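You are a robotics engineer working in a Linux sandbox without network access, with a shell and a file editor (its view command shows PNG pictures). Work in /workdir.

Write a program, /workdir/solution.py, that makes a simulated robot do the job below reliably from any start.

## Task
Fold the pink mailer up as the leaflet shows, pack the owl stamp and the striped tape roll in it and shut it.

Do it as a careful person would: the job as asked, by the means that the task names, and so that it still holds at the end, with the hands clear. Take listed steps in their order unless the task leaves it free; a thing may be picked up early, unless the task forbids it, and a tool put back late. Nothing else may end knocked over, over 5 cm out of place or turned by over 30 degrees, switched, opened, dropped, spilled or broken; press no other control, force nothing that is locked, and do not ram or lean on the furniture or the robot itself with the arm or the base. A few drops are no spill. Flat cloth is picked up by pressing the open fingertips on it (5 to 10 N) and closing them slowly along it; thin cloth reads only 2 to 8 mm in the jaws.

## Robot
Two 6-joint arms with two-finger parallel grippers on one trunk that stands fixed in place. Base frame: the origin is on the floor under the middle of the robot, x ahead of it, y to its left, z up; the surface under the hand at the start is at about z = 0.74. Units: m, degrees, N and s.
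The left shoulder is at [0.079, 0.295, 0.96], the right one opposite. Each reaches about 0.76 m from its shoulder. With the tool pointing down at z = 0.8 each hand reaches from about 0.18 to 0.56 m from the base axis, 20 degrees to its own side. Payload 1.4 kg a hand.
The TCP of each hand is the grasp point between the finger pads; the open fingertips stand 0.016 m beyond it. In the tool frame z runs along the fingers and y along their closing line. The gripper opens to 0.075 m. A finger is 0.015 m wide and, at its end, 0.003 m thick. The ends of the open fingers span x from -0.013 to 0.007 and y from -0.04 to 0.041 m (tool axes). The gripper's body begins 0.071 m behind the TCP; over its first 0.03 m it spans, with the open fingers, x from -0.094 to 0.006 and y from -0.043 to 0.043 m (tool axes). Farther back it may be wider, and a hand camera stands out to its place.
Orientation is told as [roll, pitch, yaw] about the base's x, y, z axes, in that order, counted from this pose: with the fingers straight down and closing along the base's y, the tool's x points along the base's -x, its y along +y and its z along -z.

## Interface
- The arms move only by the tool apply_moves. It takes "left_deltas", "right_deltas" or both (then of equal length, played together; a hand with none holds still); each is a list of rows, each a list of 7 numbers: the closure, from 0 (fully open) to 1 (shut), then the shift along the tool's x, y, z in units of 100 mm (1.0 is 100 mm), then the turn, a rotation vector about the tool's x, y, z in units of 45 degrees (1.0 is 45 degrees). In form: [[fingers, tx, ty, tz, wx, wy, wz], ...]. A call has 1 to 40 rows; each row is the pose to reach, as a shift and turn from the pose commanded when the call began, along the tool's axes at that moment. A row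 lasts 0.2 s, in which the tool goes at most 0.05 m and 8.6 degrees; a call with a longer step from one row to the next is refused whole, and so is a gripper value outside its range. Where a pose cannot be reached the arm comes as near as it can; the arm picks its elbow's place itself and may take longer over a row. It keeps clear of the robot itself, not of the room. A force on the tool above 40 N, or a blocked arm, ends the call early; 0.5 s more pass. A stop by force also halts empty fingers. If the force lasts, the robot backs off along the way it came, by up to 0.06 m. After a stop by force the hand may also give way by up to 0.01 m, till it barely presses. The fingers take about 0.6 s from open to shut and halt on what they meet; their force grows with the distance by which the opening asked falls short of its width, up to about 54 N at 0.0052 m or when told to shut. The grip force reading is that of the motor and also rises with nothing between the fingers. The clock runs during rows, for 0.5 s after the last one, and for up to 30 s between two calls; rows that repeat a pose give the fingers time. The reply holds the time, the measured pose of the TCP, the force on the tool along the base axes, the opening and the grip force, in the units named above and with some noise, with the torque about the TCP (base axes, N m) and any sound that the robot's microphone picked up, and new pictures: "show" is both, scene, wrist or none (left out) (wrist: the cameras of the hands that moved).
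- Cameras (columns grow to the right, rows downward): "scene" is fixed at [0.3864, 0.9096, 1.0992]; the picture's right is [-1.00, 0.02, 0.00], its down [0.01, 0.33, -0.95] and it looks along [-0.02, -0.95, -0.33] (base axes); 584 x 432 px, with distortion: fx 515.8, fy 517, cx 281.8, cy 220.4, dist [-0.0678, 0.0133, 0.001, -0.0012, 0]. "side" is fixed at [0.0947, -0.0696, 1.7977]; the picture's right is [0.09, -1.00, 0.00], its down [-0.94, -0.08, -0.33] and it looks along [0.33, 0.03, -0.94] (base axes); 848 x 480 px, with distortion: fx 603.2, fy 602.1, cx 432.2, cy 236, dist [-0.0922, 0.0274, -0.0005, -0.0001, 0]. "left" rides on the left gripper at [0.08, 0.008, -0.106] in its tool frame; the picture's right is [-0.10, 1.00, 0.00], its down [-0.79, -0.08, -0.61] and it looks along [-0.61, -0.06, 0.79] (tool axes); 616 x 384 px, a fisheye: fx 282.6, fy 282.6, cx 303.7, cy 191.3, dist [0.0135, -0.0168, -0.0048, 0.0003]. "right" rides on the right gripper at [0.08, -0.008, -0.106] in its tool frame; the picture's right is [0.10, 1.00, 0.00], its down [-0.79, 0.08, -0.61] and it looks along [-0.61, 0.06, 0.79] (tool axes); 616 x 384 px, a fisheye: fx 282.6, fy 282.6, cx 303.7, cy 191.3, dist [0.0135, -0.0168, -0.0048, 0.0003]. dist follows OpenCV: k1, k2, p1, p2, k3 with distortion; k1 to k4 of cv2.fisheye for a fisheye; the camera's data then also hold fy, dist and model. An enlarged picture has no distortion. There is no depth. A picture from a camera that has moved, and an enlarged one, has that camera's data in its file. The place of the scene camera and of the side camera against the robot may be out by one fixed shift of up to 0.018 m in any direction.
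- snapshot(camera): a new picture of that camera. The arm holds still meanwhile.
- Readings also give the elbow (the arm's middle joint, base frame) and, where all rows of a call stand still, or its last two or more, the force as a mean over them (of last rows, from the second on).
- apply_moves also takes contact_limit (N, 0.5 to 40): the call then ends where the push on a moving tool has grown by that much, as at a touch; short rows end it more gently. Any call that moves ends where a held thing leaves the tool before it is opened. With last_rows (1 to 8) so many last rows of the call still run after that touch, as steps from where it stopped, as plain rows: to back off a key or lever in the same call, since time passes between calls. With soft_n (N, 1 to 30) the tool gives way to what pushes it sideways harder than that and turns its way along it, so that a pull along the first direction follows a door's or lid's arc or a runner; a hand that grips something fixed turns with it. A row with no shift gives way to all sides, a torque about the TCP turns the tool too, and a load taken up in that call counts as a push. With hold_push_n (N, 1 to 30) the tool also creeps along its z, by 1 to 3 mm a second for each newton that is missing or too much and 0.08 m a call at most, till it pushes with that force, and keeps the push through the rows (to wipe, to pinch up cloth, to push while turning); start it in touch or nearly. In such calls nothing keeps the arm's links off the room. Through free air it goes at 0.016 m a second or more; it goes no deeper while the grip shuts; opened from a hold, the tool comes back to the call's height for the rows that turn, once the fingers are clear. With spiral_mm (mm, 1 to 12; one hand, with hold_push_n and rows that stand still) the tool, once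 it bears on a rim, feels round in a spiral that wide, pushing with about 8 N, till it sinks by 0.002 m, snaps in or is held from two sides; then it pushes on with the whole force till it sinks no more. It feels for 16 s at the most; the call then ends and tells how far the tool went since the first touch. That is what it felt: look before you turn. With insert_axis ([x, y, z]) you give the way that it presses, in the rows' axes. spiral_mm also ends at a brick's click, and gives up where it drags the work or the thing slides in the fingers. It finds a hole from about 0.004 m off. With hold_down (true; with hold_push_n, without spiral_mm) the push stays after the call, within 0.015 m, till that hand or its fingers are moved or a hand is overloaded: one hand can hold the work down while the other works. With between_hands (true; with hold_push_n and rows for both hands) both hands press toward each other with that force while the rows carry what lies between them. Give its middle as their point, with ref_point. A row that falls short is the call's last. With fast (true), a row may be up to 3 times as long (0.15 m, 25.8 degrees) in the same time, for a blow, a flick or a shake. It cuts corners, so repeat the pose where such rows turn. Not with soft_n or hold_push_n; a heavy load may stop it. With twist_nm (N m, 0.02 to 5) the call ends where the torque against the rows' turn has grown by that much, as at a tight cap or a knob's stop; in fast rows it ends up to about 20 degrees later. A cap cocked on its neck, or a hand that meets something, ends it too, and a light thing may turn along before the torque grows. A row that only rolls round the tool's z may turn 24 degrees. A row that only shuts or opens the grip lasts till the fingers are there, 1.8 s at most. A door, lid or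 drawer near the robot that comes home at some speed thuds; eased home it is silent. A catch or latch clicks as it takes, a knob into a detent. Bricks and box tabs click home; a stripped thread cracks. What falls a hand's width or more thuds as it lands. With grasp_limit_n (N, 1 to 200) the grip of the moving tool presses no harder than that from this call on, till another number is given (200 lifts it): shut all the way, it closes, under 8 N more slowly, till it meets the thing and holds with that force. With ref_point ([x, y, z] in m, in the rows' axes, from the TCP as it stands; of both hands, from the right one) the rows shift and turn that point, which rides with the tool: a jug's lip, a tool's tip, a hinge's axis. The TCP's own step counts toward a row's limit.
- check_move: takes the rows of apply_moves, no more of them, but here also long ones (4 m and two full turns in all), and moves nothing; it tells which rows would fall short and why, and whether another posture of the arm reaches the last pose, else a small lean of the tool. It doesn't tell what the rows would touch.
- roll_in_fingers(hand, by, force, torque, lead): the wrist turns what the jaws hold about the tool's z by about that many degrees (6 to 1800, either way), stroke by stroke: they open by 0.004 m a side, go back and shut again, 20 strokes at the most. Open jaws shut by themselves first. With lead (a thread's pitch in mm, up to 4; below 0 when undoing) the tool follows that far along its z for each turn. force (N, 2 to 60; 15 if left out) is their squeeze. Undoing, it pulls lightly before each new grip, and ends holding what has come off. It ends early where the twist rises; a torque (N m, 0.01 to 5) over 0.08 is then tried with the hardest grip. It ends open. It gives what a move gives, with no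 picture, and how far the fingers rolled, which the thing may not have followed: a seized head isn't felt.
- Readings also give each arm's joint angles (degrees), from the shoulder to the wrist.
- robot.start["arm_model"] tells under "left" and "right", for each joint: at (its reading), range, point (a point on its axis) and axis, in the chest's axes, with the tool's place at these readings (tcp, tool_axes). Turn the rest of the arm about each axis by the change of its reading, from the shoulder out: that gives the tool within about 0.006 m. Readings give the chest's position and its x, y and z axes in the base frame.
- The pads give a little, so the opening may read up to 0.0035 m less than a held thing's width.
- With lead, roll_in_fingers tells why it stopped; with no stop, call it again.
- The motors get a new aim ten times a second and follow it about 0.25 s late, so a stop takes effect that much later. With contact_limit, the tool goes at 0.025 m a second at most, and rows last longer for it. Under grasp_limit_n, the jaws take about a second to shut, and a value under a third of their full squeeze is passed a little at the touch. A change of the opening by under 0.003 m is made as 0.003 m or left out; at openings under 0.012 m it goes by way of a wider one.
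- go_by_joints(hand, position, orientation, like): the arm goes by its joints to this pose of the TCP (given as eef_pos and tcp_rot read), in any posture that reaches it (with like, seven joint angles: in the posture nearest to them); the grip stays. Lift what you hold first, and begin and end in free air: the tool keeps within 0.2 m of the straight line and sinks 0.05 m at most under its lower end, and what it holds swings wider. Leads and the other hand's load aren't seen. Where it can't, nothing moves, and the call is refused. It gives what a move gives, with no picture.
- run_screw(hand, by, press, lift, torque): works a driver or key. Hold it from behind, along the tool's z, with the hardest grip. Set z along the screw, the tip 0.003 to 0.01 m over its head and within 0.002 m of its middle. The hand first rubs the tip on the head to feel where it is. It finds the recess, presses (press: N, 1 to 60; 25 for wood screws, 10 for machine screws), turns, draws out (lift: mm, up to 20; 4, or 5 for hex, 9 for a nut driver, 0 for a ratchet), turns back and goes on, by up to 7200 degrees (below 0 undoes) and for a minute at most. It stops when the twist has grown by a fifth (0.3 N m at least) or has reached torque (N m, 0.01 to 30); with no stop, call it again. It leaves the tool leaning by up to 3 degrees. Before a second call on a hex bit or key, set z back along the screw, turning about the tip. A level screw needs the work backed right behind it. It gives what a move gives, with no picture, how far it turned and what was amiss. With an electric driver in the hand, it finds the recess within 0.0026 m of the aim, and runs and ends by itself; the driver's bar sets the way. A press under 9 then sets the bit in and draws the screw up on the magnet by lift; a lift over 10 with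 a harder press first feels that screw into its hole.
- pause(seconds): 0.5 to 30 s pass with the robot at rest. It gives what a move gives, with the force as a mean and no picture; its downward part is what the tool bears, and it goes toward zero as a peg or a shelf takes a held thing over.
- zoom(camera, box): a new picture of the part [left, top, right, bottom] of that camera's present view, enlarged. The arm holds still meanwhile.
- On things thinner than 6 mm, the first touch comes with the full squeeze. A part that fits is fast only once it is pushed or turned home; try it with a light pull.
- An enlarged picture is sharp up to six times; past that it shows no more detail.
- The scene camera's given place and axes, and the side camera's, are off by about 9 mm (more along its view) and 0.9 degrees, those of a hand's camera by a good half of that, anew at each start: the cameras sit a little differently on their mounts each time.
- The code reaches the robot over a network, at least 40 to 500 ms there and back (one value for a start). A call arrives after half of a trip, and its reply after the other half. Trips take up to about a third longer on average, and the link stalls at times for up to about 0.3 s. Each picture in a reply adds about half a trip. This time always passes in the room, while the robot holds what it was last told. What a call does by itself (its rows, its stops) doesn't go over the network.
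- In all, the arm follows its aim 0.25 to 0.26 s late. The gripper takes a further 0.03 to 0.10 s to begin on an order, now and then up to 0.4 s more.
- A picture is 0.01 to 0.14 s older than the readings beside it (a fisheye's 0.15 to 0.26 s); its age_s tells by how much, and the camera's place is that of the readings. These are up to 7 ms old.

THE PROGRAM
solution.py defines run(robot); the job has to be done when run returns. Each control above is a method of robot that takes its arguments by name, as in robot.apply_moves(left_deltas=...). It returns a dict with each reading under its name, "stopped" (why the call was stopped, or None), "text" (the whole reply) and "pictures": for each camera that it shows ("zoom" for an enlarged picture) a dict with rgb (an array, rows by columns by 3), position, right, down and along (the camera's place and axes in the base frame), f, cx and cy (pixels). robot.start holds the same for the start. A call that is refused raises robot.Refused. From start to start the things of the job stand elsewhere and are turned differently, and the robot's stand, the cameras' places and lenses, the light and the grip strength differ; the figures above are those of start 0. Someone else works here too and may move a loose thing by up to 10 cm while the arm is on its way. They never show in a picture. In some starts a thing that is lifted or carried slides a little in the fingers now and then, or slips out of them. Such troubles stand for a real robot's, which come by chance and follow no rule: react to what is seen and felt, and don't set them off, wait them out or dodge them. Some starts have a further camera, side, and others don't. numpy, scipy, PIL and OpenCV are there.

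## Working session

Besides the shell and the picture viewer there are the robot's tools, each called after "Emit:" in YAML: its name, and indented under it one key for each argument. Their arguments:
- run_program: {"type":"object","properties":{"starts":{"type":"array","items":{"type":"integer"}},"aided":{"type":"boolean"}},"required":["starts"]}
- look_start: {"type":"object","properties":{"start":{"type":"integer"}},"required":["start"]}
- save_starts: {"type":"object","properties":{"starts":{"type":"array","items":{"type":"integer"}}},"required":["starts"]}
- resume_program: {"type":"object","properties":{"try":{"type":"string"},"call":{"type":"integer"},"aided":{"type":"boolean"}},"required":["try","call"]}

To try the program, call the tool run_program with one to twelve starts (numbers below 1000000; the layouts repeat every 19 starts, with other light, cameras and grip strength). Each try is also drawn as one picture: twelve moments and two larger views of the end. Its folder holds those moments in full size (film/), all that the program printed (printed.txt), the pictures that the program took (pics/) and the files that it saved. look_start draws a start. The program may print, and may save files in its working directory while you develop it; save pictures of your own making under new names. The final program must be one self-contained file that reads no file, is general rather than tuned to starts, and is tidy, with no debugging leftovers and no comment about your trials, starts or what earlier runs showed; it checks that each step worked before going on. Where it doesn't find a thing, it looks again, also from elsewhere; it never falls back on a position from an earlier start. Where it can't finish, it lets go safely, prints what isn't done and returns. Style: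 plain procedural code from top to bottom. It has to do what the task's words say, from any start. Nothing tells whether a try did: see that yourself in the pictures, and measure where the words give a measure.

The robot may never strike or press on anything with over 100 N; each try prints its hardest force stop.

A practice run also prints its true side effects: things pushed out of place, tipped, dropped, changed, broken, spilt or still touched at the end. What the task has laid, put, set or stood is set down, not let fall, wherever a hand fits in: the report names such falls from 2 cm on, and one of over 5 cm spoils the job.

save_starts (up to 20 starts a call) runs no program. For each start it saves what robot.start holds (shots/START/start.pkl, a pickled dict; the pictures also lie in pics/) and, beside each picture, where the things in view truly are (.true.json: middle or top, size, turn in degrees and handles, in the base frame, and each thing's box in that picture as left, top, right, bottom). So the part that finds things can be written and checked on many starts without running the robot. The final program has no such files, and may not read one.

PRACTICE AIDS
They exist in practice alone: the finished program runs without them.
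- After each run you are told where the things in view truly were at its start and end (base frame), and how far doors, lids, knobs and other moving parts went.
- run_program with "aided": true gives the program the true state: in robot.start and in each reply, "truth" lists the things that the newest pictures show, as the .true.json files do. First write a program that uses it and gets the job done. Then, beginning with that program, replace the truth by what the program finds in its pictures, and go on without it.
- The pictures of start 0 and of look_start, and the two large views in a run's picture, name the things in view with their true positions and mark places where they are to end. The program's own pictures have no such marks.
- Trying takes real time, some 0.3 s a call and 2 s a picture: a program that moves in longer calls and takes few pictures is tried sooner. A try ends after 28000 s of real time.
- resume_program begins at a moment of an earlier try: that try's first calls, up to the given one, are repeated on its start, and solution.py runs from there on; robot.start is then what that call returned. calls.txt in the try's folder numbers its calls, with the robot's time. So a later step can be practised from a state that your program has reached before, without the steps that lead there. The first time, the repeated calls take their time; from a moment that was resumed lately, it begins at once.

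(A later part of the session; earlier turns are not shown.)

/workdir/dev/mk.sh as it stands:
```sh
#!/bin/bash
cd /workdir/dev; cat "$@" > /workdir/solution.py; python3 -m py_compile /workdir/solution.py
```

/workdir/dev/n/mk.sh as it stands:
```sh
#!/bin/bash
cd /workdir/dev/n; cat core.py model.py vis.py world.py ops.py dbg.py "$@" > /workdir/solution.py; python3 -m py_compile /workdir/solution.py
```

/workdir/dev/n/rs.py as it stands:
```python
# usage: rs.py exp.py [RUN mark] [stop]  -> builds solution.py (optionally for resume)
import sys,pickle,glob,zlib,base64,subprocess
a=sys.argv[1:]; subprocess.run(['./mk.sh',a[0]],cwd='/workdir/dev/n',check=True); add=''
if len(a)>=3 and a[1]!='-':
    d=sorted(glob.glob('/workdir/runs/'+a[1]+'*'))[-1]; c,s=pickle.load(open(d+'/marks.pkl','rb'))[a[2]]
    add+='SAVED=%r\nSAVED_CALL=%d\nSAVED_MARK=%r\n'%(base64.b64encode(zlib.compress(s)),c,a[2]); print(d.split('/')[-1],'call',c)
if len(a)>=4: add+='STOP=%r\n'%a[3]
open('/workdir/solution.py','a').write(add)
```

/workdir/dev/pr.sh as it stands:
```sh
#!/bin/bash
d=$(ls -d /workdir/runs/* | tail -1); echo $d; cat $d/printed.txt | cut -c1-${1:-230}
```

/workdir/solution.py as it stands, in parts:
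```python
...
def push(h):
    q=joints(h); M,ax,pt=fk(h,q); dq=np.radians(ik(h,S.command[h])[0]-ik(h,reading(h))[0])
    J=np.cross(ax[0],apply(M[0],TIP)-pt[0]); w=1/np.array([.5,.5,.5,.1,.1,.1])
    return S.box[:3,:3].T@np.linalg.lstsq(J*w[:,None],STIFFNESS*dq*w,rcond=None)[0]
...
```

```bash
cd /workdir; dev/pr.sh 190 | head -90 | sed 's/ lbe=101[.0-9]*//; s/ liw=16.8//; s/ riw=16.7//'
```

```text
/workdir/runs/020_start6
0 see scene,side 0.99  t0 box 419,116,-105,0
0 see right,left 0.92  t0 box 419,116,-105,0
5 see left,right,scene 0.69  t8 box 419,116,-105,0
5 == MARK first cpu1 t8 box 419,116,-105,0
  go left room 35/35 [25 53 79 48 90 10] drag_ways [1 0 0] 1 0
7 see left 0.91  t14 box 419,116,-105,0
11 pressed t21 l[-0.9 1.3 3.4] F[0.5 -0.6 -9.1] o75.0 box 419,116,-105,0
12 dragged t26 l[-4.5 -30.4 3.7] F[-0.2 -2 -8.8] o75.0 box 401,124,-108,0
  box by hand [0.399 0.127] -121.5
15 see left,scene 0.91  t29 box 401,124,-108,0
15 == MARK drag cpu1 t29 box 401,124,-108,0
  go right room 26/26 [57 45 99 6 86 -13] flip_ways front wall [0.045 0 0] -1 -30 0.008
18 see right 0.80  t41 box 401,124,-108,0
22 press t51 r[49.2 -47.7 -0.6] F[-1.5 -0.7 -19.3] o74.7 r[48.7 -122.7 -2.5] F[-1.5 -0.7 -19.3] o74.7 box 401,124,-108,0
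24 turn t61 r[49.5 -43.2 -5.7] F[0.3 -1.5 -14.9] o55.7 box 401,124,-108,0 fw=14.1
26 off t64 r[50.9 -54 52.5] F[0.9 0.9 0.7] o63.7 box 401,124,-108,0 fw=14.1
26 == MARK f1 cpu2 t64 box 401,124,-108,0 fw=14.1
  go left room 27/27 [11 58 69 43 85 -7] flip_ways left back ear [0 0.078 0] -1 -10 0.008
29 see left 0.85  t75 box 401,124,-108,0 fw=14.1
35 press t86 l[-79.4 75.4 2.7] F[-0.4 -0.5 -17.7] o59.8 l[-139.1 75.5 0.5] F[-0.4 -0.5 -17.7] o59.8 box 401,124,-108,0 fw=14.1
37 turn t96 l[-79.7 76.8 1.6] F[-0.2 -0.9 -15.2] o42.6 box 402,125,-108,0 fw=14.1 lbe=44.6
39 off t100 l[-87.5 75.8 63.1] F[1.2 -0.2 0.6] o50.8 box 401,125,-108,0 fw=14.1 lbe=16.8
39 == MARK f2 cpu2 t100 box 401,125,-108,0 fw=14.1 lbe=16.8
  go left room 27/27 [39 66 54 52 97 18] flip_ways right back ear [0 0.078 0] 1 10 0.008
41 see left 0.93  t102 box 401,125,-108,0 fw=14.1 lbe=16.8
46 press t112 l[77.7 73.9 2.2] F[0.5 -0.2 -18.4] o59.6 l[137.4 73.9 -0.4] F[0.5 -0.2 -18.4] o59.6 box 401,125,-108,0 fw=14.1 lbe=16.8
48 turn t122 l[78 75 -3] F[0.2 -0.6 -15] o43.7 box 401,125,-108,0 fw=14.1 lbe=16.8 rbe=43.6
50 off t125 l[84.3 73.7 54.2] F[-1.1 0 0.7] o52.0 box 401,126,-108,0 fw=14.1 lbe=16.8 rbe=17.2
50 == MARK f3 cpu2 t125 box 401,126,-108,0 fw=14.1 lbe=16.8 rbe=17.2
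  go left room 23/23 [0 50 87 44 87 -19] flip_ways left inner wall [-0 -0.028 -0] -1 0 0.01
52 see left 0.92  t128 box 401,126,-108,0 fw=14.1 lbe=16.8 rbe=17.2
56 press t136 l[-149 -29.8 2] F[-1.1 -1.2 -18.5] o74.5 l[-223.9 -29.4 -0.8] F[-1.1 -1.2 -18.5] o74.5 box 401,126,-108,0 fw=14.1 lbe=16.8 rbe=17.2
58 turn t146 l[-148.3 -29.1 -0.3] F[-1.7 -0.9 -15.1] o61.2 box 402,128,-108,0 fw=14.1 lbe=16.8 lwt=4.6 liw=42.9 rbe=17.2
60 off t149 l[-155.7 -28.7 59.2] F[0.9 -0.3 0.3] o69.0 box 402,128,-108,0 fw=14.1 lbe=16.8 rbe=17.2
60 == MARK f4 cpu2 t149 box 402,128,-108,0 fw=14.1 lbe=16.8 rbe=17.2
  go left room 23/23 [51 60 67 55 93 31] flip_ways right inner wall [-0 -0.028 -0] 1 0 0.01
62 see left 0.84  t153 box 402,128,-108,0 fw=14.1 lbe=16.8 rbe=17.2
68 press t163 l[150.3 -27.4 3] F[0.8 -1 -17.5] o74.7 l[225.3 -27.5 0.5] F[0.8 -1 -17.5] o74.7 box 402,128,-108,0 fw=14.1 lbe=16.8 rbe=17.2
70 turn t173 l[148.3 -26.5 -2.8] F[-0.5 -1.2 -13] o57.0 box 403,129,-108,0 fw=14.1 lbe=16.8 rbe=17.2 rwt=2.2 riw=42.9
72 off t176 l[156.1 -28.4 59.8] F[-1 0.3 0.5] o65.3 box 403,130,-108,0 fw=14.1 lbe=16.8 rbe=17.2 riw=16.8
73 see scene 0.83  t176 box 403,130,-108,0 fw=14.1 lbe=16.8 rbe=17.2 riw=16.8
73 == MARK f5 cpu3 t176 box 403,130,-108,0 fw=14.1 lbe=16.8 rbe=17.2 riw=16.8
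  go right room 40/21 [38 61 65 28 74 -29] press_ways [0.03 0.083 0] [0 1 0] 0.4 1 30 17
76 see right 0.90  t189 box 403,130,-108,0 fw=14.1 lbe=16.8 rbe=17.2 riw=16.8
79 hold t199 r[34.5 80.7 -2.1] F[-0.6 0.2 -17.3] o44.9 box 403,130,-108,0 fw=14.1 lbe=16.8 rbe=17.2 riw=16.8
  go left room 21/21 [-6 73 51 59 53 29] sweep_ways left back ear [0 0.078 0] 35 15 30 172
81 see left 0.94  t204 box 403,130,-108,0 fw=14.1 lbe=16.8 rbe=17.2 riw=16.8
84 ready t208 l[-145.1 78.1 14.7] F[-0.1 0.4 -0.3] o0.0 box 403,130,-108,0 fw=14.1 lbe=16.8 rbe=17.2 riw=16.8
85 sweep [-121.8 77.6 30.5] t211 l[-126.7 76.7 28.1] F[1.6 0.4 0.1] o0.0 r[34.4 80.7 -2.1] F[-0.6 0.2 -17.4] o44.9 box 403,130,-108,0 fw=14.1 lbe=31.7 rbe=17.2 riw=16.8
86 sweep [-97.4 77.6 33] t213 l[-95.9 77 29.3] F[1.4 -0.1 0.5] o0.0 r[34.5 80.7 -2.1] F[-0.6 0.3 -17.4] o44.9 box 403,130,-108,0 fw=14.1 lbe=69.8 rbe=17.2 riw=16.8
87 sweep [-79.4 77.6 34.9] t215 l[-76.7 72.7 26.8] F[1.3 0.3 -0.1] o0.0 r[34.4 80.7 -2.1] F[-0.6 0.3 -17.4] o44.9 box 403,130,-108,0 fw=14.1 lbe=109.6 rbe=17.2 riw=16.8
88 sweep [-63 77.6 27.2] t216 l[-63.1 70.6 16.1] F[1.7 0.7 -0.8] o0.0 r[34.4 80.7 -2.2] F[-0.6 0.3 -17.4] o44.9 box 403,130,-108,0 fw=14.1 lbe=146.9 rbe=17.2 riw=16.8
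89 sweep [-53 77.5 12.2] t218 l[-63.7 75.9 4.2] F[3.1 0.6 -3.5] o0.0 r[34.4 80.7 -2.2] F[-0.6 0.3 -17.4] o44.9 box 403,130,-108,0 fw=14.1 lbe=172 rbe=17.2 riw=16.8
90 sweep [-51.8 77.5 7.8] t219 l[-63.9 75.9 3.7] F[3.5 1.1 -5] o0.0 r[34.4 80.7 -2.2] F[-0.6 0.3 -17.4] o44.9 box 403,130,-108,0 fw=14.1 lbe=172 rbe=17.2 riw=16.8
91 flat t222 l[-64.7 75.3 2.3] F[3.5 0.4 -10.5] o0.0 box 403,130,-108,0 fw=14.1 lbe=172 rbe=17.2 riw=16.8
92 back t228 l[-120.9 78.1 84.8] F[-1.2 -0.4 1.6] o0.0 box 403,130,-108,0 fw=14.1 rbe=17.2 riw=16.8
95 see left,scene 0.86  t233 box 403,130,-108,0 fw=14.1 rbe=17.2 riw=16.8
95 == MARK s1 cpu3 t233 box 403,130,-108,0 fw=14.1 rbe=17.2 riw=16.8
  go left room 33/25 [20 57 69 53 70 -89] press_ways [-0.03 0.083 0] [0 1 0] 0.4 -1 -20 17
98 see left 0.86  t247 box 403,130,-108,0 fw=14.1 rbe=17.2 riw=16.8
101 hold t255 l[-30.6 80.3 1.2] F[0.4 -0.9 -17.3] o44.4 box 403,130,-108,0 fw=14.1 rbe=17.2 riw=16.8
  go right room 25/25 [20 48 108 -8 57 49] sweep_ways right back ear [0 0.078 0] 45 0 -90 172
103 see right 0.84  t260 box 403,130,-108,0 fw=14.1 rbe=17.2
105 ready t263 r[144.7 78.6 16.2] F[-1.5 -0.1 -1] o0.0 box 403,130,-108,0 fw=14.1 rbe=17.2
106 sweep [121.6 77.6 30.6] t266 r[122.5 78.1 25.7] F[-0.4 0 0.8] o0.0 l[-30.7 80.2 1.2] F[0.4 -0.9 -17.3] o44.4 box 403,130,-108,0 fw=14.1 rbe=31.2
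107 sweep [97.3 77.6 33.1] t268 r[96 78.1 29.7] F[-1.5 0.1 0.3] o0.0 l[-30.6 80.1 1.2] F[0.4 -0.9 -17.3] o44.4 box 403,130,-108,0 fw=14.1 rbe=64.5
108 sweep [79.3 77.6 34.9] t269 r[77.7 77.3 31.9] F[-2 -0.2 -1] o0.0 l[-30.6 80.1 1.2] F[0.4 -0.9 -17.3] o44.4 box 403,130,-108,0 fw=14.1 rbe=99.3
109 sweep [63 77.6 27.2] t271 r[65.4 76.1 19.4] F[-2.1 -0.1 -1.8] o0.0 l[-30.7 80.2 1.2] F[0.4 -0.9 -17.3] o44.4 box 403,130,-108,0 fw=14.1 rbe=135
110 sweep [53 77.5 12.2] t273 r[60.4 75.9 4.8] F[-3.8 -0.3 -4.7] o0.0 l[-30.7 80.2 1.1] F[0.4 -0.9 -17.3] o44.4 box 403,130,-108,0 fw=14.1 rbe=172
111 sweep [51.8 77.5 7.8] t274 r[60.4 76 4.3] F[-5 -0.2 -6.8] o0.0 l[-31.6 80.4 1.3] F[0.4 -0.9 -17.4] o44.4 box 403,130,-108,0 fw=14.1 rbe=172
112 flat t278 r[61 75.5 2.4] F[-4.5 -0.1 -12.5] o0.0 box 403,130,-108,0 fw=14.1 rbe=172
113 back t284 r[117.2 79.4 89.6] F[1.4 -0.1 1.4] o0.0 box 403,130,-108,0 fw=14.1 rbe=102.4
116 see right,scene 0.90  t288 box 403,130,-108,0 fw=14.1 rbe=102.4
116 == MARK s2 cpu4 t288 box 403,130,-108,0 fw=14.1 rbe=102.4
  go right room 7/7 [48 71 42 59 108 65] press_ways [0.03 0.028 0] [1 0 0] 0.0 1 20 17
119 see right 0.86  t298 box 403,130,-108,0 fw=14 rbe=102.4
122 hold t307 r[32.1 24.8 -2.5] F[0.5 0.4 -16.6] o74.5 box 403,130,-108,0 fw=14 rbe=102.4
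  go left room 18/7 [-2 27 163 -39 66 79] sweep_ways front wall [-0.035 -0 -0] 35 -15 90 160
124 see left 0.72  t312 box 403,130,-108,0 fw=14 rbe=102.4
125 ready t314 l[-34.8 -129.1 16.7] F[1.1 1.6 -1.9] o0.0 box 403,130,-108,0 fw=14 rbe=102.4
126 sweep [-35 -103 37.5] t317 l[-35.9 -108.3 33.1] F[0.6 2.8 0.7] o0.0 r[32.2 24.8 -2.5] F[0.6 0.3 -16.6] o74.5 box 403,130,-108,0 fw=26.6 rbe=102.4
127 sweep [-35 -72.2 46.8] t320 l[-35.7 -86.2 36.3] F[1.1 6.7 -0.8] o0.0 r[33 27.4 -2.3] F[0.4 0.2 -16.6] o74.5 box 408,128,-110,0 fw=43.4 rbe=102.4
128 sweep [-35 -46 50.9] t321 l[-40 -51.1 44.7] F[1.2 5.2 -2.5] o0.0 r[33.2 27.9 -2.3] F[0.3 0.1 -16.7] o74.5 box 409,127,-110,0 fw=79.8 rbe=102.4
129 sweep [-35 -21.4 41] t323 l[-38.7 -36.8 27.2] F[1.3 5.9 -4.4] o0.0 r[33.2 27.9 -2.3] F[0.3 0.1 -16.7] o74.5 box 409,127,-110,0 fw=103.8 rbe=102.4
130 sweep [-35 -5.4 19.9] t326 l[-34.2 -48.4 -0.2] F[5.9 12.2 -17.3] o0.0 r[33 28 -2.6] F[0.3 0.1 -16.6] o74.5 box 409,127,-110,0 fw=80.8 rbe=102.4
131 back t332 l[-36.9 -91.6 107] F[-1 -1.7 2.2] o0.0 box 409,127,-110,0 fw=54.1 rbe=102.3
   box moved [1 6.6] 2.0
134 see left,scene 0.77  t336 box 409,127,-110,0 fw=54.1 rbe=102.3
134 == MARK s3 cpu6 t336 box 409,127,-110,0 fw=54.1 rbe=102.3
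```

View /workdir/runs/020_start6/film.png

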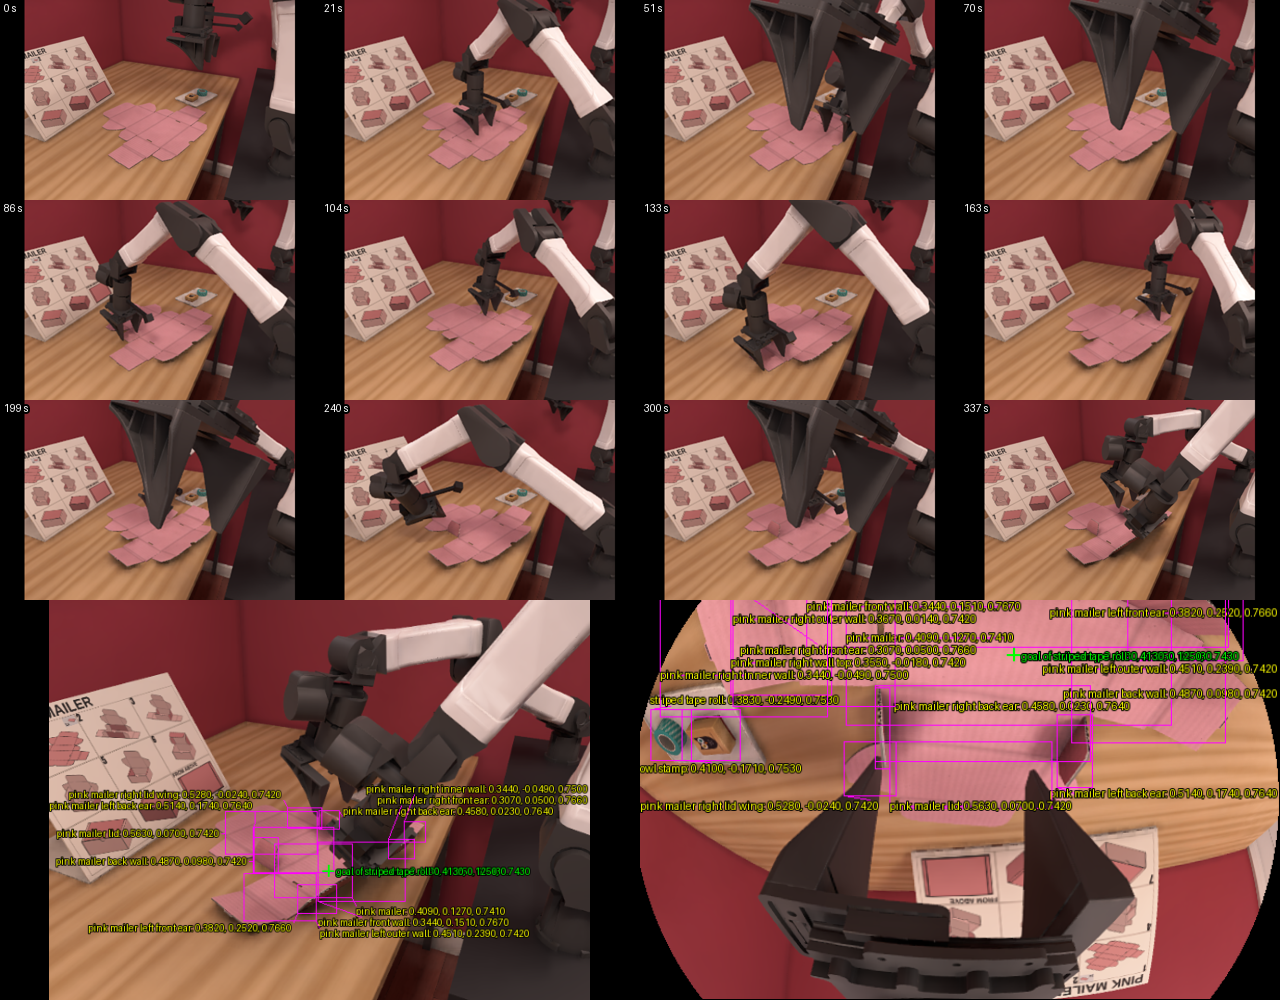

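```bash
cd /workdir/dev/n
cat > st1.py <<'EOF'
import numpy as np
from scipy.optimize import fsolve
k=np.array([.2,.186,.185]); L=np.array([.063,.0067,.0605])
d=lambda a:np.array([np.cos(np.radians(a)),np.sin(np.radians(a))])
kept=lambda a:0.575*np.maximum(a-9,0)
for bias in (0,15):
    mx=np.array([0,0,40.]); th=np.array([0,0,17.8]); print('bias',bias)
    for tot in (25,35,45,55,70,85,100,115,130,140,150,160,170):
        r=.0605 if tot<56 else .047; fd=max(tot,56)+90-bias
        def pts(t): c=np.cumsum(t); P=np.cumsum([[0,0],L[0]*d(c[0]),L[1]*d(c[1]),r*d(c[2])],0); return P
        def f(x):
            t,F=x[:3],x[3]*d(fd); P=pts(t); M=np.array([(P[3]-p)[0]*F[1]-(P[3]-p)[1]*F[0] for p in P[:3]])
            return [*(M-k*np.radians(t-kept(np.maximum(mx,t))))*100,t.sum()-tot]
        x=fsolve(f,[*th+1,1]); th=x[:3]; mx=np.maximum(mx,th); P=pts(th)*1000+[88.3,1.5]
        print(tot,th.round(),'F %.1f'%x[3],'apex',P[1].round(),'tip',P[3].round(),'edge',(P[2]+60.5*d(tot)).round())
EOF
python3 st1.py
```

```text
bias 0
25 [ 3.  2. 20.] F 0.1 apex [151.   5.] tip [213.  31.] edge [213.  31.]
35 [ 8.  5. 22.] F 0.3 apex [151.  10.] tip [207.  46.] edge [207.  46.]
45 [14.  7. 24.] F 0.3 apex [149.  17.] tip [199.  62.] edge [199.  62.]
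55 [21.  9. 26.] F 0.4 apex [147.  24.] tip [188.  77.] edge [188.  77.]
70 [31. 12. 27.] F 0.6 apex [142.  34.] tip [163.  83.] edge [168.  95.]
85 [38. 18. 29.] F 0.8 apex [138.  40.] tip [146.  93.] edge [147. 106.]
100 [44. 24. 32.] F 0.9 apex [133.  45.] tip [128.  98.] edge [125. 111.]
115 [48. 32. 35.] F 1.2 apex [130.  49.] tip [111.  98.] edge [106. 110.]
130 [48. 43. 39.] F 1.5 apex [130.  48.] tip [100.  91.] edge [ 91. 101.]
140 [45. 50. 45.] F 1.7 apex [133.  46.] tip [97. 83.] edge [86. 91.]
150 [37. 59. 54.] F 1.9 apex [138.  40.] tip [97. 70.] edge [85. 77.]
160 [27. 69. 64.] F 2.2 apex [144.  30.] tip [100.  53.] edge [87. 58.]
170 [17. 78. 75.] F 2.5 apex [148.  20.] tip [102.  35.] edge [88. 38.]
bias 15
25 [ 3.  2. 20.] F 0.1 apex [151.   5.] tip [213.  31.] edge [213.  31.]
35 [ 8.  5. 22.] F 0.2 apex [151.  10.] tip [207.  46.] edge [207.  46.]
45 [15.  7. 24.] F 0.3 apex [149.  17.] tip [198.  63.] edge [198.  63.]
55 [22.  8. 25.] F 0.4 apex [147.  25.] tip [187.  78.] edge [187.  78.]
70 [33. 11. 26.] F 0.6 apex [141.  36.] tip [162.  85.] edge [167.  97.]
85 [41. 16. 28.] F 0.7 apex [136.  43.] tip [143.  95.] edge [145. 109.]
100 [49. 21. 30.] F 0.9 apex [130.  49.] tip [124. 102.] edge [122. 115.]
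115 [56. 27. 32.] F 1.0 apex [124.  54.] tip [105. 103.] edge [ 99. 115.]
130 [61. 34. 35.] F 1.2 apex [119.  57.] tip [88. 99.] edge [ 79. 110.]
140 [64. 39. 37.] F 1.4 apex [116.  58.] tip [79. 95.] edge [ 68. 103.]
150 [64. 46. 40.] F 1.6 apex [116.  58.] tip [73. 88.] edge [62. 95.]
160 [60. 53. 46.] F 1.8 apex [120.  56.] tip [73. 78.] edge [60. 83.]
170 [53. 62. 55.] F 2.0 apex [126.  52.] tip [77. 66.] edge [63. 69.]
```

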